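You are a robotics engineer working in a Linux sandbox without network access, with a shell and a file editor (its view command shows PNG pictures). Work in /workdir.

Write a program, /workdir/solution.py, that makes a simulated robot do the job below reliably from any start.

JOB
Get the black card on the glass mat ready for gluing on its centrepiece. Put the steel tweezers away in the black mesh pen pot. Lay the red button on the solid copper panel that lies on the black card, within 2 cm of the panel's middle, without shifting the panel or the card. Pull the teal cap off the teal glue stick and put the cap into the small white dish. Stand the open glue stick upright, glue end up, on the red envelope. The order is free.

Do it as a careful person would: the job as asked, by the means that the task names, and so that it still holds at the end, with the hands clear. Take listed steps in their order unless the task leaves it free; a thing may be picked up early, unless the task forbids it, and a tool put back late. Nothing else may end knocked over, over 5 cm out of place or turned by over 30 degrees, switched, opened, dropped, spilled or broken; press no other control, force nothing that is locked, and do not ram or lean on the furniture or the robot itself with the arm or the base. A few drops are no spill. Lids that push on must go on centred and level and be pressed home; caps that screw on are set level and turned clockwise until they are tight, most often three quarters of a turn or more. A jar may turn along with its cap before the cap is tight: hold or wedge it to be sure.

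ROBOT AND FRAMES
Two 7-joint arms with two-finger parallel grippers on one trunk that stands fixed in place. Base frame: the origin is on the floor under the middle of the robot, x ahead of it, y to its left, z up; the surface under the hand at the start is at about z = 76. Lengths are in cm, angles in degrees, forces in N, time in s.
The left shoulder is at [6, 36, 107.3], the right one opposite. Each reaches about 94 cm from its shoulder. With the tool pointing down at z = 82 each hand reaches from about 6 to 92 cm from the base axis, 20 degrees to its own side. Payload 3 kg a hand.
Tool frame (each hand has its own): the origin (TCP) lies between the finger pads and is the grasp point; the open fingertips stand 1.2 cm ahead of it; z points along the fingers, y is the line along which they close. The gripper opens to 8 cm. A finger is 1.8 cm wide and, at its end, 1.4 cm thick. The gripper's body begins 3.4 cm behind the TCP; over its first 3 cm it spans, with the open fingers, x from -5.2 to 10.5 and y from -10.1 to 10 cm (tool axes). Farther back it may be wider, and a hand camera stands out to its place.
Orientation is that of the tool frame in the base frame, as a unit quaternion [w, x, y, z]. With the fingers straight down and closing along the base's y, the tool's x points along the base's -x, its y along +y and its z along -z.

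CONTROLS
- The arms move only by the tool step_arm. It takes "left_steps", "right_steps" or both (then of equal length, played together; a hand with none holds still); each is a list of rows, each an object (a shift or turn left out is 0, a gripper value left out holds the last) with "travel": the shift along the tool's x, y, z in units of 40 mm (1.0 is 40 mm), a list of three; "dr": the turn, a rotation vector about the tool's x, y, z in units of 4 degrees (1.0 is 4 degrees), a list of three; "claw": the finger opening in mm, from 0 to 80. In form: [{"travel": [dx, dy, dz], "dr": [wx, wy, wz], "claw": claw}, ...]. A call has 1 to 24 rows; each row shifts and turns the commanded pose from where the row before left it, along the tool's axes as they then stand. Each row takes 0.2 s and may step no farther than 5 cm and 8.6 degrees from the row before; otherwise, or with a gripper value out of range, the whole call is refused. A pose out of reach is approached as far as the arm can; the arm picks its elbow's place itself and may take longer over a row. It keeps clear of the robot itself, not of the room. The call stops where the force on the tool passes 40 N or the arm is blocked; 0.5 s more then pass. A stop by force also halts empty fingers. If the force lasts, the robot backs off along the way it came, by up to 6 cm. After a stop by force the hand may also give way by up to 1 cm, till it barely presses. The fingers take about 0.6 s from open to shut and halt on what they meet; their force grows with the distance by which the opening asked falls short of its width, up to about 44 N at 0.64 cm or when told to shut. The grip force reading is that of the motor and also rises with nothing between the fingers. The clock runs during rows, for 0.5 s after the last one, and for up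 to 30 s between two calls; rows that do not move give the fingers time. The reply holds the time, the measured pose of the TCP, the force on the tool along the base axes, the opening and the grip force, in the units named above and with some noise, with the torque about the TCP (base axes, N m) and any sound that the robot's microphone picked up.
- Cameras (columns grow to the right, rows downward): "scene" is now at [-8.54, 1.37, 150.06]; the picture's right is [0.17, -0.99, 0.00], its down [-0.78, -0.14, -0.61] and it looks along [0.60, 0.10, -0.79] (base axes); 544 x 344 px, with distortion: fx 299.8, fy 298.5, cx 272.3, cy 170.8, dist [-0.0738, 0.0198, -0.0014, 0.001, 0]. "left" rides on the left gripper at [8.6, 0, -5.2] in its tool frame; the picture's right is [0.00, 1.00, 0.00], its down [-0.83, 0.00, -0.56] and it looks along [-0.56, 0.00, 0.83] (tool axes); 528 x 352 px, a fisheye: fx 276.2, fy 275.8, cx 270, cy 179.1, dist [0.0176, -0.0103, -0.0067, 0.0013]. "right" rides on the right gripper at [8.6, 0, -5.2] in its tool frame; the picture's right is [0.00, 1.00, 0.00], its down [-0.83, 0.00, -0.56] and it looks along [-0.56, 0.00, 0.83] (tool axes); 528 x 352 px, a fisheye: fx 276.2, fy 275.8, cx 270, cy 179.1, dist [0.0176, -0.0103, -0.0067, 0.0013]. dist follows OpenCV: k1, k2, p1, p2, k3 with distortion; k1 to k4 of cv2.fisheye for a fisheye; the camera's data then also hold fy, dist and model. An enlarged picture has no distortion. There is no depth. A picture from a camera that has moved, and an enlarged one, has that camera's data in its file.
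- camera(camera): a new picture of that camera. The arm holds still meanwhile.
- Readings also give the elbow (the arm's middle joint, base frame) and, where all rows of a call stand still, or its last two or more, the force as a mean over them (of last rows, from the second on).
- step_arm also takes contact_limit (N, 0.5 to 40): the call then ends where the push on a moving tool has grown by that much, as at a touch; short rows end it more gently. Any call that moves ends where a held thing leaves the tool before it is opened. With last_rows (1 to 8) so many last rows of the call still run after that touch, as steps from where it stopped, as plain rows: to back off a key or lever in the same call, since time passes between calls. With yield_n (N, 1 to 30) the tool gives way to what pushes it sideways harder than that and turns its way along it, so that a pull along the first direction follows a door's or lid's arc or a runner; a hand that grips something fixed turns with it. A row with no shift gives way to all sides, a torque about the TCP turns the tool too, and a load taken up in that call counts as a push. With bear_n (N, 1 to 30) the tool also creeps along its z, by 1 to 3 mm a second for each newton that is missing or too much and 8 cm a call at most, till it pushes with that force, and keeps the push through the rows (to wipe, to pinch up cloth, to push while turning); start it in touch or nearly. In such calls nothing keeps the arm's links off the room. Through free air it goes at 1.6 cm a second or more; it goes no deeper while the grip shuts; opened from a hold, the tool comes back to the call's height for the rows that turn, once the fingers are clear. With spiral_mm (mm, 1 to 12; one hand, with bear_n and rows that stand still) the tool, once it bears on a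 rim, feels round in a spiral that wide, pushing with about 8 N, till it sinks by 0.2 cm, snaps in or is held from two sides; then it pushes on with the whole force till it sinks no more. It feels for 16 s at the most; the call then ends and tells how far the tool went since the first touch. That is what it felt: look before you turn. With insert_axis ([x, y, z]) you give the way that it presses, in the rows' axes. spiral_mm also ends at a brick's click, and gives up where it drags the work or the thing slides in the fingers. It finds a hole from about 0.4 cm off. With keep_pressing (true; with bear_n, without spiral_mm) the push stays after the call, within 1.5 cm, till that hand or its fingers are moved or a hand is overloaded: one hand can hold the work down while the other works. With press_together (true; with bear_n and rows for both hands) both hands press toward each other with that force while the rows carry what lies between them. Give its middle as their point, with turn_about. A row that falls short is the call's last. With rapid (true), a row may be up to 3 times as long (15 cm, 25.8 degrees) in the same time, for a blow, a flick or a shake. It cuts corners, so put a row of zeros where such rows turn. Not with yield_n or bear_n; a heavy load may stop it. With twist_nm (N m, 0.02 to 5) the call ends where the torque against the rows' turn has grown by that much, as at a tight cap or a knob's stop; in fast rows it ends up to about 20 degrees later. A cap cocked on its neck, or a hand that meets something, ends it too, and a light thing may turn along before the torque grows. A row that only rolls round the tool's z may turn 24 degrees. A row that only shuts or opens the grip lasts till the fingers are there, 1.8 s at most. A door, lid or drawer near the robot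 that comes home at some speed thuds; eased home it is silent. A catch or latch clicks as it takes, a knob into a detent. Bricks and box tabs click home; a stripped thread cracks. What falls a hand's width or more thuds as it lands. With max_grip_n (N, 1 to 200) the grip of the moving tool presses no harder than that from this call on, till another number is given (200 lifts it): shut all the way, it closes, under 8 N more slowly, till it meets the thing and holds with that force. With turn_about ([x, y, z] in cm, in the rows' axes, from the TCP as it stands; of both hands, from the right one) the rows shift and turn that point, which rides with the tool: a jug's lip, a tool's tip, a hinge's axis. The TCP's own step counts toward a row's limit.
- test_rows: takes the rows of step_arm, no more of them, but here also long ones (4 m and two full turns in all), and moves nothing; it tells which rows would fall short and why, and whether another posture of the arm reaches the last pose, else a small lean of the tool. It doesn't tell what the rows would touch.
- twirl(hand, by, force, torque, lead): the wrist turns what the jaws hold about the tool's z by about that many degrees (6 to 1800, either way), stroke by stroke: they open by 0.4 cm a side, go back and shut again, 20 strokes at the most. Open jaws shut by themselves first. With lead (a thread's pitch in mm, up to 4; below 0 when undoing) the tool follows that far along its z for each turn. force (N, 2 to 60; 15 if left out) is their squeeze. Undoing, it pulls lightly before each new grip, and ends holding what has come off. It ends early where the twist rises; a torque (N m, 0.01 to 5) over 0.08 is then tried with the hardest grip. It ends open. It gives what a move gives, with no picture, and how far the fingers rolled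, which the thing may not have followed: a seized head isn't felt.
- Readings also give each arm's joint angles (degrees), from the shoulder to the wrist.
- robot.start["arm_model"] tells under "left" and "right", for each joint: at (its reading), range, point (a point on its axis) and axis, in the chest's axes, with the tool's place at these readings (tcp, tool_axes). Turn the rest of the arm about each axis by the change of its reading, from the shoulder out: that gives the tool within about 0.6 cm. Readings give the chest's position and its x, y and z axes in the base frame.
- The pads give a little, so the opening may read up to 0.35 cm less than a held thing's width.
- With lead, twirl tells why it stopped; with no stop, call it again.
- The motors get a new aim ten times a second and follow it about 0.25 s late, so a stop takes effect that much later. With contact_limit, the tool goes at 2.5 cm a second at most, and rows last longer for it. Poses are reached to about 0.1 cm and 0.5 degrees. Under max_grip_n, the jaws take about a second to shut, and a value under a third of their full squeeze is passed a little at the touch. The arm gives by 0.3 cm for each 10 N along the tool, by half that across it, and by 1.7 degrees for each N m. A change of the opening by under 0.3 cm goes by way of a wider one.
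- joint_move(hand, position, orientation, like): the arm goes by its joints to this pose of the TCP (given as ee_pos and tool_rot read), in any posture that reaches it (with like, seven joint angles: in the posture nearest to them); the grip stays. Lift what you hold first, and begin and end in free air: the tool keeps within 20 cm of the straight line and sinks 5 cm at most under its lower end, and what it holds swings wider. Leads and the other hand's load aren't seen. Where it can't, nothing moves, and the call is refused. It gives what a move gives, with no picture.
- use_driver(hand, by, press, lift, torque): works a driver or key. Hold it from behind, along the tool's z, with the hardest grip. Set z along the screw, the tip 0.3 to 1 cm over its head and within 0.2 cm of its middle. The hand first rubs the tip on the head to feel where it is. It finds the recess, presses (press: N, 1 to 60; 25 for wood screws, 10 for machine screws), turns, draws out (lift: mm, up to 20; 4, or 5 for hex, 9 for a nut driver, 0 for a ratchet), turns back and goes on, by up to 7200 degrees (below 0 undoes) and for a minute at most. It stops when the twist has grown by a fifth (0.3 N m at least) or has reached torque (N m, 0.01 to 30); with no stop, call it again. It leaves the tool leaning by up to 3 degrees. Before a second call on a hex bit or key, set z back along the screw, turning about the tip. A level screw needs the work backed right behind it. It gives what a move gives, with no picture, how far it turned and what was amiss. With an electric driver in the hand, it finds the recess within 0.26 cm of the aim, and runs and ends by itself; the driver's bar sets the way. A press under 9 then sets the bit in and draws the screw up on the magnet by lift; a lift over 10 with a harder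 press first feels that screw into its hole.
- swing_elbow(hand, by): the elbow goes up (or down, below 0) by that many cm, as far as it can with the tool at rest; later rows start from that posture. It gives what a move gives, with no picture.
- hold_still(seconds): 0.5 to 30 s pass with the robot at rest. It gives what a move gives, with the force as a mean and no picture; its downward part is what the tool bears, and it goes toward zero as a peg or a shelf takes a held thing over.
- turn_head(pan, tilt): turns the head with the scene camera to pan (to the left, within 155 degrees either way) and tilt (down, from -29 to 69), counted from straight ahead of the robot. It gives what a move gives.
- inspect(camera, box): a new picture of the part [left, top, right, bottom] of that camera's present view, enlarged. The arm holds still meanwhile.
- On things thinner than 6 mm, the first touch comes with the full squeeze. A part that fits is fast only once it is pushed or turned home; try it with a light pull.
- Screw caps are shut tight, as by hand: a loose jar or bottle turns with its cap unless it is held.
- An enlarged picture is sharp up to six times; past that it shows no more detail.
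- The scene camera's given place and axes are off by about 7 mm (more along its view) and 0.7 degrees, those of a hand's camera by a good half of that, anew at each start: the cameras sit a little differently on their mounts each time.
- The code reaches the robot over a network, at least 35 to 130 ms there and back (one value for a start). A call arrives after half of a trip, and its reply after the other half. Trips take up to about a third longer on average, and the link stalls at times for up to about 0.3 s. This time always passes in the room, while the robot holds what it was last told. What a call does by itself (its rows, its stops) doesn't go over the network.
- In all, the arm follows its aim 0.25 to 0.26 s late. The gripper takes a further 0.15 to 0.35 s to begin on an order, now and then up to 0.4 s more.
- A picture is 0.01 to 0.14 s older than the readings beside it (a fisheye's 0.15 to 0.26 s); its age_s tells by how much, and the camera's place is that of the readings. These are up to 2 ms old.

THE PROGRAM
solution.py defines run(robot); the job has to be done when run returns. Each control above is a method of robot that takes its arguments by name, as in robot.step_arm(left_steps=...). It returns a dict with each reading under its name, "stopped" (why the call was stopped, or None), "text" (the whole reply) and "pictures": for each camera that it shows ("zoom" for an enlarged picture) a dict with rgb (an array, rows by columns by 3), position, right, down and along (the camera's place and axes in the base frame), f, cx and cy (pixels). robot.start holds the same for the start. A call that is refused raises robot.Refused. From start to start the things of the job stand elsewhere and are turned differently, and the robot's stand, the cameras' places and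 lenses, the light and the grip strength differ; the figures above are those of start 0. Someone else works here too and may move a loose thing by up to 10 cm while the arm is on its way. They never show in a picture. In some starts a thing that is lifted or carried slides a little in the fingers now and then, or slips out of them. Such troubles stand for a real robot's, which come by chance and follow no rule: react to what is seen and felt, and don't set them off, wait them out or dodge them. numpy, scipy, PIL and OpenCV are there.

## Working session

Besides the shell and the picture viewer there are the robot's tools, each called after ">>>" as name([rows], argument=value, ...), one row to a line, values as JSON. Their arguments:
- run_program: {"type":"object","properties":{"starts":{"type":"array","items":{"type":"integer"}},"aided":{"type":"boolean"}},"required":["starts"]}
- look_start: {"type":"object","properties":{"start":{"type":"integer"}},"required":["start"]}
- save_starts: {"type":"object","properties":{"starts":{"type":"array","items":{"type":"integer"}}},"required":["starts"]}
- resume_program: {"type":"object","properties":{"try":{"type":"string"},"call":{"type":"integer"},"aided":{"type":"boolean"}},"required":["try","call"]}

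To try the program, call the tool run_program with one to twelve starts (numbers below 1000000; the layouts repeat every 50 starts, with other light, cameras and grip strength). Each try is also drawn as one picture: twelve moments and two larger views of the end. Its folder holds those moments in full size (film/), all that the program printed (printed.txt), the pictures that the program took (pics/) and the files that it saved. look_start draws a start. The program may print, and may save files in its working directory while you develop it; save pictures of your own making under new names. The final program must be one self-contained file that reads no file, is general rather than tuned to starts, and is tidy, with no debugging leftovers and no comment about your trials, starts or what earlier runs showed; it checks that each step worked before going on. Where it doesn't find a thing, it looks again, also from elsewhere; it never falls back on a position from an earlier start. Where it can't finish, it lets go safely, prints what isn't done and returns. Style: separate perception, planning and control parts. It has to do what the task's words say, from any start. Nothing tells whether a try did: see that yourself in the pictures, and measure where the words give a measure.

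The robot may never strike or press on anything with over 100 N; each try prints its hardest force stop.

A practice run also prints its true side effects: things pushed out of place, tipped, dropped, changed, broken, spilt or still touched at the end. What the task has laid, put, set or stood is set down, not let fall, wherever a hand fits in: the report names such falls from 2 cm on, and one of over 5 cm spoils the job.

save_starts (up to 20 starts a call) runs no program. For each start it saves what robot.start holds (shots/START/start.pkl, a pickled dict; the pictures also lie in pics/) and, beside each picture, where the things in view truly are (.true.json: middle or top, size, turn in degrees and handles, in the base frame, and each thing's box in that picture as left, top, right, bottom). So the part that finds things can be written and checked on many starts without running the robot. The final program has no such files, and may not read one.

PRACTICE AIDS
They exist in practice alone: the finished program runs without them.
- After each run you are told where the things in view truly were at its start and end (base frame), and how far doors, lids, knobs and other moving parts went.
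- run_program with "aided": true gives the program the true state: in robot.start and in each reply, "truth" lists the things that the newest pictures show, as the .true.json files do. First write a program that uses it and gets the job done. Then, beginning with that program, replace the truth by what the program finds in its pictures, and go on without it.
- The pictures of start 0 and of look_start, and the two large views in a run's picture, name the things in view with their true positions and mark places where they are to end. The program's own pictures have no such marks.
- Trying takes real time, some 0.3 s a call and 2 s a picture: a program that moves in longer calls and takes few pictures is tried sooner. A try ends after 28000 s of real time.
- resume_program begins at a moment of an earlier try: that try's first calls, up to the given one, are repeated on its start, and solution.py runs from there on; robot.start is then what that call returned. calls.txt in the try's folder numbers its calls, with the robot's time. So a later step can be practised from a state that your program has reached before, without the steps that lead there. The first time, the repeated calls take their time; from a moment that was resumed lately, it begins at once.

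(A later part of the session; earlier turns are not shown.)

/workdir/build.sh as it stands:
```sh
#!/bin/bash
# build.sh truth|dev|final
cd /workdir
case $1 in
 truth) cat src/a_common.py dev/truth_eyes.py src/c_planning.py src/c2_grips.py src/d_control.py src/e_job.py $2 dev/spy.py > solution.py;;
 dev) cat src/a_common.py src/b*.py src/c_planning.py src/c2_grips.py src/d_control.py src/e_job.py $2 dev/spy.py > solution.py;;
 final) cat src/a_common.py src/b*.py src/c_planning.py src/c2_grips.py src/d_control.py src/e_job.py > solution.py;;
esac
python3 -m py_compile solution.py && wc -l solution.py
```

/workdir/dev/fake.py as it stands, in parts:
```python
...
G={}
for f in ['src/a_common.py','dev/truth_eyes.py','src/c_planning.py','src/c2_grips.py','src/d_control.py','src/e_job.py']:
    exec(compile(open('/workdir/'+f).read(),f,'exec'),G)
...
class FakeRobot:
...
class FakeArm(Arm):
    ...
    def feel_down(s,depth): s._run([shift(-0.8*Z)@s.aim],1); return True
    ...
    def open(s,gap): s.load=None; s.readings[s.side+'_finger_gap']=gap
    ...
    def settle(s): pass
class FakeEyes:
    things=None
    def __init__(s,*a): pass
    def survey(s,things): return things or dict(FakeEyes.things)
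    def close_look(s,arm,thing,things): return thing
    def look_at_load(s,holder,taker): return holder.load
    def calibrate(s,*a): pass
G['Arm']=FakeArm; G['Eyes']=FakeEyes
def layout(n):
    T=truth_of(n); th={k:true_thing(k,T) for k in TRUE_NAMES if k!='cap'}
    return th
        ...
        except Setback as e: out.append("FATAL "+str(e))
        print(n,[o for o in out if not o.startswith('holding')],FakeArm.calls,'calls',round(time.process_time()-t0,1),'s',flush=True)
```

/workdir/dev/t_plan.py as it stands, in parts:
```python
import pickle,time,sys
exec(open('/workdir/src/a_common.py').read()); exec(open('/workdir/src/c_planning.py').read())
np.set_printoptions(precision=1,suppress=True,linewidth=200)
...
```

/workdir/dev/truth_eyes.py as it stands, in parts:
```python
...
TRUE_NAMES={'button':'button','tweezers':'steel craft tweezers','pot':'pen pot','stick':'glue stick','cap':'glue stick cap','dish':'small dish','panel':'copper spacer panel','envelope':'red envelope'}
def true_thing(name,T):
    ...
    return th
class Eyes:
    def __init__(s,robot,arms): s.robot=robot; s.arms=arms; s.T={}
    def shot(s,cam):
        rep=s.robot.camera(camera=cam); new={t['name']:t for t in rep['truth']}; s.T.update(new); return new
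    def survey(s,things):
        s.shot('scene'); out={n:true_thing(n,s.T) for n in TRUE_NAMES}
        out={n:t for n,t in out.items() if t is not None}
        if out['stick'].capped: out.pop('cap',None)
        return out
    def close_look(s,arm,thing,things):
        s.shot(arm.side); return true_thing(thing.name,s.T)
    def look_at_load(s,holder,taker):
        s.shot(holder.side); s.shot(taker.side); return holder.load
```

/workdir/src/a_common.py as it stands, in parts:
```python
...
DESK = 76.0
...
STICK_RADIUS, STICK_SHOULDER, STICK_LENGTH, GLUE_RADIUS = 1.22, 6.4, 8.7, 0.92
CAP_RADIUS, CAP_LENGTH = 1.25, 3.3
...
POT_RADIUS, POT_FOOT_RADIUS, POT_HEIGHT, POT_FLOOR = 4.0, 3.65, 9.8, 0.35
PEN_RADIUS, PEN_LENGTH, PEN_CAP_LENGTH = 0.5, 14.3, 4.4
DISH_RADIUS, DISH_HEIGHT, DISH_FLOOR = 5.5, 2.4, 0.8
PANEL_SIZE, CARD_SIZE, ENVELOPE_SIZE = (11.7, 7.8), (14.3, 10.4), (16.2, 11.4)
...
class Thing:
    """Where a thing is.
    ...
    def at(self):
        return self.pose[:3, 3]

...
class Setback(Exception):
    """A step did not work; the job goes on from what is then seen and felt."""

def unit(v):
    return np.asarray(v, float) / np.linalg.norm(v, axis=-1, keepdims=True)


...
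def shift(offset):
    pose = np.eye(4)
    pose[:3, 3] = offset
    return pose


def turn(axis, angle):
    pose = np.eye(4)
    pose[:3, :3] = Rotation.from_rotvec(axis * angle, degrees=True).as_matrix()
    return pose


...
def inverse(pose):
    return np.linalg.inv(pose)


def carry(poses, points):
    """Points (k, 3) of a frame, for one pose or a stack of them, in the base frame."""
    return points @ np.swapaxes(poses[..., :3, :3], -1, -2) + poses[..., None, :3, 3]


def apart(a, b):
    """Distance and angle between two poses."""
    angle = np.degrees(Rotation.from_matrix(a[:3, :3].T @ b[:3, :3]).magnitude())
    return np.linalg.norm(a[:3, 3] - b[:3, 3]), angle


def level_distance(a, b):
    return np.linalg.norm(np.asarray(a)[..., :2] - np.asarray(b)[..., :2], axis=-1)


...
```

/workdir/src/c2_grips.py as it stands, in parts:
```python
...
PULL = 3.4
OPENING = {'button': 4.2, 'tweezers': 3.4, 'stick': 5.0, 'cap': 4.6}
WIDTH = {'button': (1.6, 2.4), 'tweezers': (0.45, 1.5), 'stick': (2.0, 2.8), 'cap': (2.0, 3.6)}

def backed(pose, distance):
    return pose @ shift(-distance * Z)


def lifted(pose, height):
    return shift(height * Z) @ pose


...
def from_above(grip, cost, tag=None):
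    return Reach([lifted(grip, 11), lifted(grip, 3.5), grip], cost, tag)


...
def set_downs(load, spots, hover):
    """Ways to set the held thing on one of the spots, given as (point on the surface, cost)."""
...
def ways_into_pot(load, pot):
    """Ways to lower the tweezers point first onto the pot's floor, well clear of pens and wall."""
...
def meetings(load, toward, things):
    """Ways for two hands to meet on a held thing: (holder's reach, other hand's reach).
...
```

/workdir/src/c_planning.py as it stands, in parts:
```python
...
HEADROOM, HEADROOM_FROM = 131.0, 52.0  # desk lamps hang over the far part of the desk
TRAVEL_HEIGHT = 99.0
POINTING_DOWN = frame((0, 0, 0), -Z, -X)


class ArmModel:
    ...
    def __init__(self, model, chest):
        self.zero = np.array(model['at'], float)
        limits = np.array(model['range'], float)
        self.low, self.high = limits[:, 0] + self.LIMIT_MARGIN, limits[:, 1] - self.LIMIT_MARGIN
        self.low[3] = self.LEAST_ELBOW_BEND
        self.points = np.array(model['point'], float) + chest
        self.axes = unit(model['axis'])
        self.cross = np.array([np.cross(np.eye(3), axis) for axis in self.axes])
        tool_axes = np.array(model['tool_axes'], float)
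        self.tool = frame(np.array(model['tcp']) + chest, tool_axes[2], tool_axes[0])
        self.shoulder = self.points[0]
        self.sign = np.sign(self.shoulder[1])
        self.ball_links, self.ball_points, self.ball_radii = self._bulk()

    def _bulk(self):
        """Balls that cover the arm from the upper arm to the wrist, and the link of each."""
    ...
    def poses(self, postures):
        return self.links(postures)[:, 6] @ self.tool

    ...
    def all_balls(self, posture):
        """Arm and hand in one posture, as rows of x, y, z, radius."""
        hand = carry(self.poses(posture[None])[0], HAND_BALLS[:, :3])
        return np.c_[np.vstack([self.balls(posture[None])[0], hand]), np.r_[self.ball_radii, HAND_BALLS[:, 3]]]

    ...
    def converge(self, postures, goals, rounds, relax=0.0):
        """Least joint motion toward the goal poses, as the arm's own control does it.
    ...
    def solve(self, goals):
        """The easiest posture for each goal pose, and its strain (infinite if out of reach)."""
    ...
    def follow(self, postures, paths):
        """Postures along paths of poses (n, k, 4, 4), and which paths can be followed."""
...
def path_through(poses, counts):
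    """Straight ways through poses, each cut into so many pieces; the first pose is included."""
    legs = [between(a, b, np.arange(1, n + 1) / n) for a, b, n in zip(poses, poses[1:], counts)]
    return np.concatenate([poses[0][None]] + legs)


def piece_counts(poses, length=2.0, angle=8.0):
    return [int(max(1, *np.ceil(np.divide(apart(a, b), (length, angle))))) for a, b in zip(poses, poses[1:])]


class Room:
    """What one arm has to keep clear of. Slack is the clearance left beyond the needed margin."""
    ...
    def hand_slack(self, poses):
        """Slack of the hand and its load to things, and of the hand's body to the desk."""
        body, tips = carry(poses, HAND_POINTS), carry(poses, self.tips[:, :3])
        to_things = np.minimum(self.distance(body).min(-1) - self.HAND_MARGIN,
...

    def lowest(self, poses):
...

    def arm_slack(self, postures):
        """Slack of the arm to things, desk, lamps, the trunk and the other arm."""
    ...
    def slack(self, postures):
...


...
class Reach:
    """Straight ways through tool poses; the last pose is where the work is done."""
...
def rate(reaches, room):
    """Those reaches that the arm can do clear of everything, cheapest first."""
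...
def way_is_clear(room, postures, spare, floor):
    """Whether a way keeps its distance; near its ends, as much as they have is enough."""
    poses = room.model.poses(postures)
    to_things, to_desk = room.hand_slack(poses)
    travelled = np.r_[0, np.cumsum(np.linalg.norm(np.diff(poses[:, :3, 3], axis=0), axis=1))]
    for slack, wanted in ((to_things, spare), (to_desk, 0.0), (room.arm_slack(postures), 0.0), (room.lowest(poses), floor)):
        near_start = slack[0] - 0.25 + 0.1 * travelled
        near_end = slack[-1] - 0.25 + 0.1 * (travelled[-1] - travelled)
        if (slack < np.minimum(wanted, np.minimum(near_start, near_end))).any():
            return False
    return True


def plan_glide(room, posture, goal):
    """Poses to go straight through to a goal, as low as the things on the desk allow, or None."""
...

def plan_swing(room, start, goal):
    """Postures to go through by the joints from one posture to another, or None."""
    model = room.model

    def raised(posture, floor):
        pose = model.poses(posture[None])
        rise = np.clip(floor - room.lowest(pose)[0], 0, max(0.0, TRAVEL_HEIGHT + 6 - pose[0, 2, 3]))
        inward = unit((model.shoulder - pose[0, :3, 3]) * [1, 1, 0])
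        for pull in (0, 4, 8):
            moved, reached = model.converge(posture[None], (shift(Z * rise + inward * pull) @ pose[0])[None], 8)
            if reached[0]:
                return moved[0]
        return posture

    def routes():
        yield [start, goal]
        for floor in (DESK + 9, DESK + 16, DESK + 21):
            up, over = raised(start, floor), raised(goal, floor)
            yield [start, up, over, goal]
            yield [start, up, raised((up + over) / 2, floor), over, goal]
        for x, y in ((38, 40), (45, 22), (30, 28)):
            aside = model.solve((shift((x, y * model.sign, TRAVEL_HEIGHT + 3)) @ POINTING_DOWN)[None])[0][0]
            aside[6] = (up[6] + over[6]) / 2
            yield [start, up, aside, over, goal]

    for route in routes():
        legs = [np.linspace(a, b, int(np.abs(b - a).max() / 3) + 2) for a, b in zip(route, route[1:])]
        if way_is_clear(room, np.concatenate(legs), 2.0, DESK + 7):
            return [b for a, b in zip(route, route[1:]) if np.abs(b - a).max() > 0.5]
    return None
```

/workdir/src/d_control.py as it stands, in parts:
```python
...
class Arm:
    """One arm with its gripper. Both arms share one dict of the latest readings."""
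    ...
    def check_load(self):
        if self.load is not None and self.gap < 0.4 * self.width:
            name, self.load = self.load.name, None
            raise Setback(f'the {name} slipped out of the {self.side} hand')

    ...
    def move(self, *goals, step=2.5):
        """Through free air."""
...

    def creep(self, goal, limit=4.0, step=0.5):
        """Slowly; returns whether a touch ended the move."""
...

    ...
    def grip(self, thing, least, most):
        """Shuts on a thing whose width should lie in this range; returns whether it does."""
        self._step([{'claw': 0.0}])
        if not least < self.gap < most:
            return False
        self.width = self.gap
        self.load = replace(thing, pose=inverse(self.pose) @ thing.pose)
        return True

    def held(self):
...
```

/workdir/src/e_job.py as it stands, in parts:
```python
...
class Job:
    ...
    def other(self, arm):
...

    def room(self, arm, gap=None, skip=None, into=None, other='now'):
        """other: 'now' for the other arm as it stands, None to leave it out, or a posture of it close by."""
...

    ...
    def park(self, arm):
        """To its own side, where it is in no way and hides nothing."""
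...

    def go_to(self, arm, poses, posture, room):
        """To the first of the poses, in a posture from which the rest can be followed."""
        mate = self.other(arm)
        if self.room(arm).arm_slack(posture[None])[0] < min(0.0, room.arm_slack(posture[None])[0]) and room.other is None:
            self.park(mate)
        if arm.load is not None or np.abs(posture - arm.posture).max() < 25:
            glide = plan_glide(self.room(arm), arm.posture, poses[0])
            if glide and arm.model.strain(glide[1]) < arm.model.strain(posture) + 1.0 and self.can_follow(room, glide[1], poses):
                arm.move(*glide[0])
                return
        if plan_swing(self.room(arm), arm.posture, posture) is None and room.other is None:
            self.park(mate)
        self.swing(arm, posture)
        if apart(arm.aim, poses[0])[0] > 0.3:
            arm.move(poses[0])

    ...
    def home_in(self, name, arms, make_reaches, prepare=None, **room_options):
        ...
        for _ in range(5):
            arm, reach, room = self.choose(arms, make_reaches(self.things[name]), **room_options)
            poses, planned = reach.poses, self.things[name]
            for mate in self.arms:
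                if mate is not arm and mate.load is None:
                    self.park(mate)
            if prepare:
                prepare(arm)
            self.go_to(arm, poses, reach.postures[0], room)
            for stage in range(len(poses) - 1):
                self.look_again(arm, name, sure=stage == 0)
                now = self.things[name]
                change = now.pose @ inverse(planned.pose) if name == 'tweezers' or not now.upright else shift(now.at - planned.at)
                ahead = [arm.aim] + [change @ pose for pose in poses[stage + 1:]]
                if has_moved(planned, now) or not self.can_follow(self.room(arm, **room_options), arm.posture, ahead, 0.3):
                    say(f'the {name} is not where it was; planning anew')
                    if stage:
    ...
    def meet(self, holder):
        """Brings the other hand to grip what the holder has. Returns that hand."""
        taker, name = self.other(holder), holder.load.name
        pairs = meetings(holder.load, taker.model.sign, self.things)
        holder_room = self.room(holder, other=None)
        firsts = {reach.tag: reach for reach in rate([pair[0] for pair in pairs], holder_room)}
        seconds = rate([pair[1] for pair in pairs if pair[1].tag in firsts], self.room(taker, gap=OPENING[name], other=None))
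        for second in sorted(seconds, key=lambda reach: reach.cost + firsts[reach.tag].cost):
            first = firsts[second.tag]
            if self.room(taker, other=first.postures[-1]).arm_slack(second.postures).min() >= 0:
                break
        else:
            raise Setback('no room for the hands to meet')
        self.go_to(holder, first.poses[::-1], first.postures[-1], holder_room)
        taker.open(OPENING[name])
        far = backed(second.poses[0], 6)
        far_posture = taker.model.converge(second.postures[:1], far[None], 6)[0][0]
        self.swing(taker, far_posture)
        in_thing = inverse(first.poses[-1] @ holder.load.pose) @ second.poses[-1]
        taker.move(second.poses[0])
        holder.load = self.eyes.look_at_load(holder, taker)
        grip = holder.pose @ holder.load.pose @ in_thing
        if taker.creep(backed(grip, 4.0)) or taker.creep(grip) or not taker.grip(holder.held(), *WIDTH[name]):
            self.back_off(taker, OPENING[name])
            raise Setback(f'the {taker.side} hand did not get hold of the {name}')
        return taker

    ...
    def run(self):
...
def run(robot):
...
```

```bash
cd /workdir && python3 - <<'EOF'
p='src/c_planning.py'; s=open(p).read()
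i=s.index("def plan_swing")
s=s[:i]+'''def plan_swing(room, start, goal):
    """Postures to go through by the joints from one posture to another, or None."""
    model = room.model

    def height(posture):
        return model.poses(posture[None])[0, 2, 3]

    def adjusted(posture, floor, level=None, pull=0.0):
        """With the hand at that level, but over the floor, and pulled in toward the shoulder."""
        pose = model.poses(posture[None])[0]
        rise = max(floor - room.lowest(pose), 0.0 if level is None else level - pose[2, 3])
        rise = min(rise, max(0.0 if level is None else -99.0, TRAVEL_HEIGHT + 3 - pose[2, 3]))
        inward = unit((model.shoulder - pose[:3, 3]) * [1, 1, 0])
        for extra in (0, 4, 8):
            moved, reached = model.converge(posture[None], (shift(Z * rise + inward * (pull + extra)) @ pose)[None], 8)
            if reached[0]:
                return moved[0]
        return posture

    def routes():
        yield [start, goal]
        for pull, floor, count in itertools.product((0, 12, -10), (DESK + 9, DESK + 16, DESK + 22), (1, 3)):
            up, over = adjusted(start, floor), adjusted(goal, floor)
            vias = [adjusted(up + (over - up) * share, floor, height(up) + (height(over) - height(up)) * share, pull)
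                    for share in np.arange(1, count + 1) / (count + 1)]
            yield [start, up] + vias + [over, goal]

    for route in routes():
        legs = [np.linspace(a, b, int(np.abs(b - a).max() / 3) + 2) for a, b in zip(route, route[1:])]
        if way_is_clear(room, np.concatenate(legs), 2.0, DESK + 7):
            return [b for a, b in zip(route, route[1:]) if np.abs(b - a).max() > 0.5]
    return None


'''
open(p,'w').write(s)
p='src/e_job.py'; s=open(p).read()
s=s.replace("""    def go_to(self, arm, poses, posture, room):
        \"\"\"To the first of the poses, in a posture from which the rest can be followed.\"\"\"
        mate = self.other(arm)
        if self.room(arm).arm_slack(posture[None])[0] < min(0.0, room.arm_slack(posture[None])[0]) and room.other is None:
            self.park(mate)
""","""    def go_to(self, arm, poses, postures, room):
        \"\"\"To the first of the poses, in a posture from which the rest can be followed.\"\"\"
        mate, posture = self.other(arm), postures[0]
        if self.room(arm).arm_slack(postures).min() < min(1.0, room.arm_slack(postures).min()):
            self.park(mate)
""")
s=s.replace("if plan_swing(self.room(arm), arm.posture, posture) is None and room.other is None:","if plan_swing(self.room(arm), arm.posture, posture) is None:")
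s=s.replace("self.go_to(arm, poses, reach.postures[0], room)","self.go_to(arm, poses, reach.postures, room)")
s=s.replace("self.go_to(holder, first.poses[::-1], first.postures[-1], holder_room)","self.go_to(holder, first.poses[::-1], first.postures[::-1], holder_room)")
open(p,'w').write(s)
EOF
cat > dev/fk.sh <<'EOF'
export OMP_NUM_THREADS=1; cd /workdir; python3 dev/fake.py $(seq 0 14) > /tmp/f1.txt 2>&1 & python3 dev/fake.py $(seq 15 29) > /tmp/f2.txt 2>&1; wait; cat /tmp/f1.txt /tmp/f2.txt | cut -c1-250
EOF
bash dev/fk.sh
```

```text
0 [] 64 calls 18.1 s
1 [] 68 calls 19.9 s
2 [] 63 calls 16.9 s
3 [] 62 calls 15.8 s
4 ['setback: no clear way for the right arm'] 48 calls 17.6 s
5 [] 58 calls 17.1 s
6 [] 58 calls 16.2 s
7 [] 62 calls 14.4 s
8 [] 63 calls 14.9 s
9 [] 63 calls 17.0 s
10 [] 72 calls 19.9 s
11 [] 62 calls 17.0 s
12 [] 67 calls 15.1 s
13 ['the button is not where it was; planning anew', 'the button is not where it was; planning anew', 'the button is not where it was; planning anew', 'the button is not where it was; planning anew', 'the button is not where it was; planning anew', '
14 [] 67 calls 17.5 s
15 [] 59 calls 17.0 s
16 [] 67 calls 18.3 s
17 [] 63 calls 18.5 s
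18 [] 67 calls 17.7 s
19 ['the button is not where it was; planning anew', 'the button is not where it was; planning anew', 'the button is not where it was; planning anew', 'the button is not where it was; planning anew', 'the button is not where it was; planning anew', '
20 ['the button is not where it was; planning anew', 'the button is not where it was; planning anew', 'the button is not where it was; planning anew', 'the button is not where it was; planning anew', 'the button is not where it was; planning anew', '
21 [] 64 calls 17.4 s
22 [] 63 calls 17.0 s
23 [] 58 calls 16.7 s
24 [] 66 calls 17.4 s
25 [] 63 calls 16.9 s
26 [] 64 calls 17.2 s
27 [] 59 calls 13.1 s
28 [] 62 calls 14.7 s
29 [] 58 calls 13.6 s
```

```bash
cd /workdir && export OMP_NUM_THREADS=1; python3 dev/t1.py 4 2>&1 | cut -c1-260| awk 'NR<=6||/^\[\[/'; cat > dev/t3.py <<'EOF'
import sys; N=int(sys.argv[1]); sys.argv=['x']
exec(open('/workdir/dev/fake.py').read().split("if __name__")[0])
def cf(self, room, posture, poses, tolerance=0.0):
    postures, followed = room.model.follow(posture[None], path_through(poses, piece_counts(poses))[None])
    r=followed[0] and room.slack(postures[0]).min() >= -tolerance
    if not r: print('cf',followed,[x.min().round(2) for x in room.hand_slack(room.model.poses(postures[0]))],room.arm_slack(postures[0]).min().round(2),posture,postures[0,-1])
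    return r
G['Job'].can_follow=cf
FakeEyes.things=layout(N)
try: G['Job'](FakeRobot(N)).run()
except Setback as e: print(e)
EOF
python3 dev/t3.py 13 | head -5;  python3 dev/t3.py 20 | head -3
```

```text
fail 17 things [49.3 49.3] 49.3 0 arm [1.8  9.72] -1.25 8 {'things': 41.0, 'desk': 33.2, 'lamp': -1.2, 'trunk': 22.4} low [98.8 99.8] 98.8 [  8.  10.   5. 116.  -1.  53.  13.] [-13. -36.  -2. 162.  -1.  54. -13.]
fail 17 things [23.67  1.77] -0.87 15 arm [9.72 8.55] 6.23 5 {'things': 22.8, 'desk': 29.3, 'lamp': 6.2, 'trunk': 14.7} low [99.8 87. ] 87.0 [-13. -36.  -2. 162.  -1.  54. -13.] [ 32.  10.  22. 136. -21.  46. -35.]
fail 23 things [23.67  1.77] -0.69 19 arm [9.72 8.55] 6.87 7 {'things': 23.0, 'desk': 28.8, 'lamp': 6.9, 'trunk': 14.0} low [99.8 87. ] 87.0 [-13. -36.  -2. 162.  -1.  54. -13.] [ 32.  10.  22. 136. -21.  46. -35.]
fail 25 things [23.67  1.77] -0.68 21 arm [9.72 8.55] 7.37 7 {'things': 23.5, 'desk': 28.5, 'lamp': 7.4, 'trunk': 13.3} low [99.8 87. ] 87.0 [-13. -36.  -2. 162.  -1.  54. -13.] [ 32.  10.  22. 136. -21.  46. -35.]
fail 24 things [23.67  1.77] 1.63 22 arm [9.72 8.55] 6.14 7 {'things': 23.1, 'desk': 29.7, 'lamp': 6.1, 'trunk': 14.5} low [99.8 87. ] 87.0 [-13. -36.  -2. 162.  -1.  54. -13.] [ 32.  10.  22. 136. -21.  46. -35.]
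fail 26 things [23.67  1.77] 1.63 24 arm [9.72 8.55] 6.43 8 {'things': 22.8, 'desk': 29.4, 'lamp': 6.4, 'trunk': 14.4} low [99.8 87. ] 87.0 [-13. -36.  -2. 162.  -1.  54. -13.] [ 32.  10.  22. 136. -21.  46. -35.]
[[6.0, -36.0, 119.0], [7.0, -36.0, 129.0], [7.0, -41.0, 140.0], [8.0, -31.0, 140.0], [15.0, -37.0, 144.0], [20.0, -37.0, 141.0], [25.0, -37.0, 137.0], [29.0, -33.0, 135.0], [34.0, -31.0, 131.0], [39.0, -31.0, 128.0], [44.0, -31.0, 124.0], [43.0, -35.0, 124.0],
cf [ True] [np.float64(29.69), np.float64(3.9)] -8.44 [ 57.94  57.23  14.5   58.98 -13.41  65.26 -48.39] [ 58.97  68.28  13.17  55.18 -14.47  57.92 -48.27]
the button is not where it was; planning anew
cf [ True] [np.float64(29.69), np.float64(3.9)] -8.44 [ 57.94  57.23  14.5   58.98 -13.41  65.26 -48.39] [ 58.97  68.28  13.17  55.18 -14.47  57.92 -48.27]
the button is not where it was; planning anew
cf [ True] [np.float64(29.69), np.float64(3.9)] -8.44 [ 57.94  57.23  14.5   58.98 -13.41  65.26 -48.39] [ 58.97  68.28  13.17  55.18 -14.47  57.92 -48.27]
cf [ True] [np.float64(27.02), np.float64(3.9)] -7.14 [ 56.14  53.56  15.44  65.89 -14.01  62.28 -47.92] [ 57.29  64.43  13.85  62.71 -15.39  54.51 -47.56]
the button is not where it was; planning anew
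cf [ True] [np.float64(27.02), np.float64(3.9)] -7.14 [ 56.14  53.56  15.44  65.89 -14.01  62.28 -47.92] [ 57.29  64.43  13.85  62.71 -15.39  54.51 -47.56]
```

```bash
cd /workdir && python3 - <<'EOF'
p='src/c_planning.py'; s=open(p).read()
s=s.replace("""    for route in routes():
        legs = [np.linspace(a, b, int(np.abs(b - a).max() / 3) + 2) for a, b in zip(route, route[1:])]
        if way_is_clear(room, np.concatenate(legs), 2.0, DESK + 7):
            return [b for a, b in zip(route, route[1:]) if np.abs(b - a).max() > 0.5]
    return None
""","""    for spare, floor in ((2.0, OVER_ALL), (2.0, DESK + 7), (0.7, DESK + 4)):
        for route in routes(floor):
            legs = [np.linspace(a, b, int(np.abs(b - a).max() / 3) + 2) for a, b in zip(route, route[1:])]
            if way_is_clear(room, np.concatenate(legs), spare, floor):
                return [b for a, b in zip(route, route[1:]) if np.abs(b - a).max() > 0.5]
    return None
""")
s=s.replace("""    def routes():
        yield [start, goal]
        for pull, floor, count in itertools.product((0, 12, -10), (DESK + 9, DESK + 16, DESK + 22), (1, 3)):
""","""    def routes(least):
        yield [start, goal]
        for pull, floor, count in itertools.product((0, 12, -10), (least + 2, DESK + 22), (1, 3)):
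""")
s=s.replace("TRAVEL_HEIGHT = 99.0\n","TRAVEL_HEIGHT = 99.0\nOVER_ALL = DESK + PEN_LENGTH  # higher than anything that may have been moved into the way\n")
s=s.replace("near_start = slack[0] - 0.25 + 0.1 * travelled","near_start = slack[0] - 0.25 + slope * travelled").replace("near_end = slack[-1] - 0.25 + 0.1 * (travelled[-1] - travelled)","near_end = slack[-1] - 0.25 + slope * (travelled[-1] - travelled)")
s=s.replace("""    for slack, wanted in ((to_things, spare), (to_desk, 0.0), (room.arm_slack(postures), 0.0), (room.lowest(poses), floor)):
""","""    for slack, wanted, slope in ((to_things, spare, 0.05 * spare), (to_desk, 0.0, 0.1),
                                 (room.arm_slack(postures), 0.0, 0.1), (room.lowest(poses), floor, 0.3)):
""")
open(p,'w').write(s)

p='src/c2_grips.py'; s=open(p).read()
s=s.replace("return Reach([lifted(grip, 11), lifted(grip, 3.5), grip], cost, tag)","return Reach([lifted(grip, 13.5), lifted(grip, 3.5), grip], cost, tag)")
s=s.replace("def backed(pose","""def lookouts(sign, wider):
    \"\"\"Tool poses from which the hand on that side sees the desk; the wider ones look from elsewhere.\"\"\"
    middle = 7 + 15 * sign
    places = [(30, middle, 0), (58, middle, 0), (46, middle, 180)]
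    if wider:
        places = [(32, middle + 12 * sign, -90 * sign), (58, middle + 10 * sign, -90 * sign), (72, middle, 0),
                  (62, middle + 6 * sign, 90 * sign), (34, middle + 6 * sign, 90 * sign)]
    return [shift((x, y, TRAVEL_HEIGHT)) @ turn(Z, yaw) @ POINTING_DOWN for x, y, yaw in places]


def backed(pose""",1)
open(p,'w').write(s)
EOF
cat > src/e_job.py <<'EOF'
# ======================================================================================
# The job
# ======================================================================================

GOALS = {'button': 'the button on the middle of the copper panel',
         'tweezers': 'the tweezers in the pen pot',
         'stick': 'the open glue stick upright on the envelope',
         'cap': 'the cap in the dish'}
PLACES = {'button': 'panel', 'tweezers': 'pot', 'stick': 'envelope', 'cap': 'dish'}
MOST_PICKS, MOST_SETBACKS = 6, 5  # of one thing; with one load


def say(text):
    print(text)


def has_moved(before, now):
    turned = 0.0
    if before.name == 'tweezers' or not before.upright or not now.upright:
        turned = apart(before.pose, now.pose)[1]
    pens = max((np.abs(np.subtract(a, b)).max() for a, b in zip(before.pens, now.pens)), default=0.0)
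    return level_distance(before.at, now.at) > 1.0 or turned > 8.0 or pens > 1.5 or len(before.pens) != len(now.pens)


def is_done(name, things):
    thing, place = things.get(name), things.get(PLACES[name])
    if thing is None or place is None:
        return False
    if name == 'stick':
        offset = np.abs(carry(inverse(place.pose), thing.at[None])[0, :2])
        return thing.upright and not thing.capped and (offset < np.array(ENVELOPE_SIZE) / 2 - STICK_RADIUS).all()
    return level_distance(thing.at, place.at) < {'button': 1.5, 'tweezers': POT_RADIUS, 'cap': DISH_RADIUS - CAP_RADIUS}[name]


class Job:
    def __init__(self, robot):
        self.robot = robot
        readings = dict(robot.start)
        self.left, self.right = self.arms = [Arm(robot, side, readings) for side in ('left', 'right')]
        self.eyes = Eyes(robot, self.arms)
        self.things = {}

    # ---- Getting an arm somewhere ----------------------------------------------------

    def other(self, arm):
        return self.left if arm is self.right else self.right

    def room(self, arm, gap=None, skip=None, into=None, mate=None, close_by=False):
        """mate: a posture of the other arm, if not its present one; close_by: the hands work together."""
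        things = [thing for name, thing in self.things.items() if name != skip]
        other = self.other(arm)
        balls = other.model.all_balls(other.posture if mate is None else mate)
        return Room(things, arm.model, gap or arm.gap, arm.load, balls, not close_by, into)

    def room_alone(self, arm, **options):
        return self.room(arm, mate=self.other(arm).model.parked, **options)

    def swing(self, arm, posture):
        route = plan_swing(self.room(arm), arm.posture, posture)
        if route is None and self.park(self.other(arm), make_way=False):
            route = plan_swing(self.room(arm), arm.posture, posture)
        if route is None:
            raise Setback(f'no clear way for the {arm.side} arm')
        for via in route:
            arm.swing(via)

    def park(self, arm, make_way=True):
        """To its own side, where it is in no way and hides nothing. Returns whether it moved."""
        goal = arm.model.parked
        if np.abs(goal - arm.posture).max() < 8:
            return False
        if make_way:
            self.swing(arm, goal)
            return True
        route = plan_swing(self.room(arm), arm.posture, goal) or []
        for via in route:
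            arm.swing(via)
        return bool(route)

    def can_follow(self, room, posture, poses, tolerance=0.0):
        postures, followed = room.model.follow(posture[None], path_through(poses, piece_counts(poses))[None])
        return followed[0] and room.slack(postures[0]).min() >= -tolerance

    def go_to(self, arm, poses, postures, room):
        """To the first of the poses, in a posture from which the rest can be followed."""
        mate = self.other(arm)
        if mate.load is None or self.room(arm).arm_slack(postures).min() < min(1.0, room.arm_slack(postures).min()):
            self.park(mate)
        if arm.load is not None or np.abs(postures[0] - arm.posture).max() < 25:
            glide = plan_glide(self.room(arm), arm.posture, poses[0])
            if (glide and arm.model.strain(glide[1]) < arm.model.strain(postures[0]) + 1.0
                    and self.can_follow(room, glide[1], poses)):
                arm.move(*glide[0])
                return
        self.swing(arm, postures[0])
        if apart(arm.aim, poses[0])[0] > 0.3:
            arm.move(poses[0])

    def choose(self, arms, reaches, **room_options):
        """The best arm and reach, with the room that was assumed."""
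        options = []
        for arm in arms:
            room = self.room_alone(arm, **room_options)
            rated = rate(reaches, room)[:40]
            if rated:
                in_the_way = self.room(arm).arm_slack(np.array([reach.postures[0] for reach in rated])) < 0
                options += [(reach.cost + np.abs(reach.postures[0] - arm.posture).max() / 300 + 0.5 * crossed, arm, reach, room)
                            for reach, crossed in zip(rated, in_the_way)]
        if not options:
            raise Setback('no way to reach it clear of other things')
        return min(options, key=lambda option: option[0])[1:]

    def back_off(self, arm, opening):
        """Lets go and takes the hand away without touching what it held."""
        arm.open(opening)
        away = backed(arm.aim, 5.5)
        arm.move(away, lifted(away, 5.0), step=1.5)

    # ---- Looking ---------------------------------------------------------------------

    def tour(self, arms, wider):
        """Pictures of the desk from the lookouts."""
        views = []
        for arm in arms:
            self.park(self.other(arm))
            if arm.load is None:
                arm.open(8.0)
            for posture, strain in zip(*arm.model.solve(np.array(lookouts(arm.model.sign, wider)))):
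                if np.isfinite(strain) and self.room(arm).slack(posture[None])[0] > 0:
                    self.swing(arm, posture)
                    views.append(self.eyes.take(arm))
        return views

    def survey(self):
        """Finds everything anew; for what is missing it looks from elsewhere too."""
        arms = [arm for arm in self.arms if arm.load is None] or self.arms
        held = {arm.load.name for arm in self.arms if arm.load}
        views = []
        for wider in (False, True):
            views += self.tour(arms, wider)
            self.eyes.calibrate(views)
            found = self.eyes.survey(views, self.things, held)
            missing = (set(GOALS) | set(PLACES.values())) - set(found) - held
            if 'stick' not in found or found['stick'].capped:
                missing.discard('cap')
            self.things.update(found)
            if not missing:
                break
        for name in missing:
            say(f'the {name} is nowhere to be seen')
            self.things.pop(name, None)

    def look_again(self, arm, name):
        """Updates the named thing and what stands near it; returns whether it was seen."""
        seen = self.eyes.close_look(arm, name, self.things)
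        self.things.update(seen)
        return name in seen

    def home_in(self, name, arms, make_reaches, prepare=None, **room_options):
        """Goes along a reach up to its last but one pose, looking at the named thing on the way.

        The reach follows small corrections; where the thing has been moved, it is planned anew.
        Returns the arm and the last pose.
        """
        for _ in range(5):
            if name not in self.things:
                raise LostSight(f'the {name} has not been found')
            arm, reach, room = self.choose(arms, make_reaches(self.things[name]), **room_options)
            poses, planned, load = reach.poses, self.things[name], arm.load
            if prepare:
                prepare(arm)
            self.go_to(arm, poses, reach.postures, room)
            for stage in range(len(poses) - 1):
                if not self.look_again(arm, name) and stage == 0:
                    raise LostSight(f'the {name} is not in sight')
                now = self.things[name]
                change = now.pose @ inverse(planned.pose) if name == 'tweezers' or not now.upright else shift(now.at - planned.at)
                slide = load.pose @ inverse(arm.load.pose) if load else np.eye(4)
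                ahead = [arm.aim] + [change @ pose @ slide for pose in poses[stage + 1:]]
                if has_moved(planned, now) or not self.can_follow(self.room(arm, **room_options), arm.posture, ahead, 0.3):
                    say(f'things have changed on the way to the {name}; planning anew')
                    if stage:
                        arm.move(shift(Z * (poses[0][2, 3] - arm.aim[2, 3])) @ arm.aim)
                    break
                if len(ahead) == 2:
                    return arm, ahead[-1]
                if arm.creep(ahead[1], limit=5.0):
                    arm.move(shift(Z * (poses[0][2, 3] - arm.aim[2, 3])) @ arm.aim)
                    raise Setback(f'touched something on the way to the {name}')
        raise Setback(f'could not get lined up with the {name}')

    # ---- Picking up and setting down -------------------------------------------------

    def pick(self, name):
        arm, grip = self.home_in(name, self.arms, grips_on, lambda arm: arm.open(OPENING[name]), gap=OPENING[name], skip=name)
        thing = self.things[name]
        if name in ('button', 'tweezers'):
            in_place = not arm.creep(lifted(grip, 0.8)) and arm.feel_down(1.6) and arm.pose[2, 3] < grip[2, 3] + 0.7
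            thing = replace(thing, pose=lifted(thing.pose, arm.pose[2, 3] - grip[2, 3]))
        else:
            in_place = not arm.creep(grip)
        if not (in_place and arm.grip(thing, *WIDTH[name])):
            self.back_off(arm, OPENING[name])
            raise Setback(f'missed the {name}')
        del self.things[name]
        arm.move(lifted(arm.aim, 3.0), step=1.0)
        say(f'holding the {name}')

    def set_down(self, arm, pose, above=1.9, below=1.5):
        """Lowers the load until it rests, near the expected pose, and lets go."""
        name = arm.load.name
        touched = arm.creep(lifted(pose, 0.9), limit=2.5, step=0.25) or arm.feel_down(0.9 + below)
        if not touched or arm.pose[2, 3] - pose[2, 3] > above:
            arm.move(lifted(arm.aim, 14.0 if name == 'tweezers' else 3.0), step=1.5)
            raise Setback(f'the {name} did not come to rest at the right height')
        if name == 'button':
            arm.move(lifted(arm.aim, 0.2))  # so that the opening fingers do not drag the panel
        self.things[name] = arm.held()
        self.back_off(arm, arm.width + (1.0 if name == 'tweezers' else 1.8))
        if not self.look_again(arm, name):
            raise LostSight(f'the {name} is not where it was set down')
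        say(f'set the {name} down')

    def lay_button(self, arm):
        _, pose = self.home_in('panel', [arm], lambda panel: set_downs(arm.load, [(panel.at, 0.0)], 11.0))
        self.set_down(arm, pose)

    def put_cap_away(self, arm):
        _, pose = self.home_in('dish', [arm], lambda dish: set_downs(arm.load, [(dish.at + Z * DISH_FLOOR, 0.0)], 10.0), into='dish')
        self.set_down(arm, pose)

    def stand_stick(self, arm):
        def reaches(envelope):
            offsets = itertools.product((0, -2.5, 2.5, -4.5, 4.5), (0, -2.2, 2.2))
            return set_downs(arm.load, [(carry(envelope.pose, np.array([[u, v, 0]]))[0], np.hypot(u, v) / 4) for u, v in offsets], 7.0)
        _, pose = self.home_in('envelope', [arm], reaches)
        self.set_down(arm, pose)

    def put_tweezers_away(self, arm):
        _, pose = self.home_in('pot', [arm], lambda pot: ways_into_pot(arm.load, pot), into='pot')
        self.set_down(arm, pose)

    # ---- Work for two hands ----------------------------------------------------------

    def meet(self, holder):
        """Brings the other hand to grip what the holder has. Returns that hand."""
        taker, name = self.other(holder), holder.load.name
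        pairs = meetings(holder.load, taker.model.sign, self.things)
        holder_room = self.room_alone(holder)
        firsts = {reach.tag: reach for reach in rate([pair[0] for pair in pairs], holder_room)}
        seconds = rate([pair[1] for pair in pairs if pair[1].tag in firsts], self.room_alone(taker, gap=OPENING[name]))
        for second in sorted(seconds, key=lambda reach: reach.cost + firsts[reach.tag].cost):
            first = firsts[second.tag]
            if self.room(taker, mate=first.postures[-1], close_by=True).arm_slack(second.postures).min() >= 0:
                break
        else:
            raise Setback('no room for the hands to meet')
        self.go_to(holder, first.poses[::-1], first.postures[::-1], holder_room)
        taker.open(OPENING[name])
        far = backed(second.poses[0], 6)
        route = plan_swing(self.room(taker), taker.posture, taker.model.converge(second.postures[:1], far[None], 6)[0][0])
        if route is None:
            raise Setback(f'no clear way for the {taker.side} arm')
        for via in route:
            taker.swing(via)
        in_thing = inverse(first.poses[-1] @ holder.load.pose) @ second.poses[-1]
        taker.move(second.poses[0])
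        holder.load = self.eyes.look_at_load(holder, taker)
        grip = holder.pose @ holder.load.pose @ in_thing
        if taker.creep(backed(grip, 4.0)) or taker.creep(grip) or not taker.grip(holder.held(), *WIDTH[name]):
            taker.open(OPENING[name])
            taker.move(backed(taker.aim, 12.0), step=1.5)
            raise Setback(f'the {taker.side} hand did not get hold of the {name}')
        return taker

    def hand_over_tweezers(self, holder):
        self.meet(holder)
        holder.open(3.0)
        holder.move(backed(holder.aim, 9.0), step=1.5)

    def pull_cap(self, holder):
        taker = self.meet(holder)
        stick = taker.held()
        axis = stick.pose[:3, 2]
        holder.load = Thing('cap', inverse(holder.pose) @ stick.pose @ shift((STICK_SHOULDER + CAP_LENGTH / 2) * Z))
        taker.load.capped = False
        holder.move(shift(1.0 * axis) @ holder.aim, step=0.2)
        holder.move(shift((PULL - 1.0) * axis) @ holder.aim, step=0.6)
        holder.move(backed(holder.aim, 6.0), step=1.5)

    # ---- The whole -------------------------------------------------------------------

    def carry_on(self, arm):
        """The next step for what this hand holds."""
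        load = arm.load
        if load.name == 'button':
            self.lay_button(arm)
        elif load.name == 'cap':
            self.put_cap_away(arm)
        elif load.name == 'tweezers':
            (self.put_tweezers_away if load.pose[2, 0] < -0.8 else self.hand_over_tweezers)(arm)
        elif load.capped and inverse(load.pose)[2, 3] > STICK_SHOULDER:
            self.pull_cap(arm)
        else:
            self.stand_stick(arm)

    def run(self):
        for arm in self.arms:
            arm.move(shift(Z * min(0.0, TRAVEL_HEIGHT - arm.aim[2, 3])) @ arm.aim)
        picks, setbacks = dict.fromkeys(GOALS, 0), 0
        stale, checked = True, False
        while setbacks < 6:
            holding = [arm for arm in self.arms if arm.load]
            todo = [name for name in GOALS if name in self.things and PLACES[name] in self.things
                    and not is_done(name, self.things) and picks[name] < MOST_PICKS]
            try:
                if stale:
                    stale, checked = False, True
                    self.survey()
                elif holding:
                    checked = False
                    self.carry_on(max(holding, key=lambda arm: arm.load.name == 'stick'))
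                elif todo:
                    picks[todo[0]] += 1
                    checked = False
                    self.pick(todo[0])
                elif not checked:
                    stale = True
                else:
                    break
            except Setback as setback:
                say(f'setback: {setback}')
                setbacks += 1
                stale = isinstance(setback, LostSight)
        for arm in self.arms:
            self.park(arm)
        for name, goal in GOALS.items():
            say(f'{"done" if is_done(name, self.things) else "NOT done"}: {goal}')


def run(robot):
    Job(robot).run()
EOF
python3 - <<'EOF'
p='/workdir/src/a_common.py'; s=open(p).read()
s=s.replace('''def unit(v):''','''class LostSight(Setback):
    """A thing is no longer where it was believed to be."""


def unit(v):''',1)
open(p,'w').write(s)
p='/workdir/src/d_control.py'; s=open(p).read()
s=s.replace("raise Setback(f'the {name} slipped","raise LostSight(f'the {name} slipped")
s=s.replace("""        self.load = replace(thing, pose=inverse(self.pose) @ thing.pose)
""","""        self.load = replace(thing, pose=inverse(self.pose) @ thing.pose)
        self.load.pose[1, 3] -= carry(self.load.pose, thing.balls()[:, :3])[:, 1].mean()  # the fingers centre it
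""")
open(p,'w').write(s)
p='/workdir/src/c_planning.py'; s=open(p).read()
s=s.replace("""        self.ball_links, self.ball_points, self.ball_radii = self._bulk()
""","""        self.ball_links, self.ball_points, self.ball_radii = self._bulk()
        self.parked = self.solve((shift((38, 44 * self.sign, TRAVEL_HEIGHT + 2)) @ POINTING_DOWN)[None])[0][0]
""")
open(p,'w').write(s)
p='/workdir/dev/truth_eyes.py'; s=open(p).read()
s=s[:s.index('class Eyes')]+'''class Eyes:
    def __init__(s,robot,arms): s.robot=robot; s.arms=arms; s.T={}
    def take(s,arm):
        rep=s.robot.camera(camera=arm.side); new={t['name']:t for t in rep['truth']}; s.T.update(new); return new
    def calibrate(s,views): pass
    def survey(s,views,things,held):
        out={n:true_thing(n,s.T) for n in TRUE_NAMES if n not in held}
        out={n:t for n,t in out.items() if t is not None}
        if 'stick' in out and out['stick'].capped or any(a.load and a.load.capped for a in s.arms): out.pop('cap',None)
        return out
    def close_look(s,arm,name,things):
        new=s.take(arm)
        return {n:true_thing(n,s.T) for n in (name,'pot') if TRUE_NAMES[n] in new}
    def look_at_load(s,holder,taker):
        s.take(holder); s.take(taker); return holder.load
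'''
open(p,'w').write(s)
p='/workdir/dev/fake.py'; s=open(p).read()
s=s[:s.index('class FakeEyes')]+'''class FakeEyes:
    things=None
    def __init__(s,*a): s.first=True
    def take(s,arm): return None
    def survey(s,views,things,held):
        out=dict(FakeEyes.things) if s.first else dict(things); s.first=False; return out
    def close_look(s,arm,name,things): return {name:things[name]}
    def look_at_load(s,holder,taker): return holder.load
    def calibrate(s,*a): pass
'''+s[s.index("G['Arm']=FakeArm"):]
s=s.replace("if not o.startswith('holding')","if not o.startswith(('holding','set the','done'))")
open(p,'w').write(s)
EOF
bash dev/fk.sh
```

```text
0 [] 74 calls 17.2 s
1 [] 73 calls 18.5 s
2 [] 75 calls 17.2 s
3 [] 69 calls 15.0 s
4 [] 73 calls 17.9 s
5 [] 74 calls 18.3 s
6 [] 75 calls 19.4 s
7 [] 75 calls 16.4 s
8 [] 79 calls 16.2 s
9 [] 79 calls 16.5 s
10 [] 82 calls 17.9 s
11 [] 74 calls 16.7 s
12 [] 78 calls 15.1 s
13 [] 74 calls 16.7 s
14 [] 77 calls 18.8 s
15 [] 77 calls 16.4 s
16 [] 74 calls 16.6 s
17 [] 82 calls 20.0 s
18 [] 75 calls 16.5 s
19 [] 78 calls 17.4 s
20 [] 77 calls 17.7 s
21 [] 81 calls 18.7 s
22 [] 78 calls 18.4 s
23 [] 73 calls 17.5 s
24 [] 81 calls 18.1 s
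25 [] 77 calls 15.8 s
26 [] 77 calls 18.2 s
27 [] 76 calls 15.2 s
28 [] 77 calls 14.4 s
29 [] 72 calls 15.7 s
```

```bash
cd /workdir && ./build.sh truth
```

```text
1177 solution.py
```

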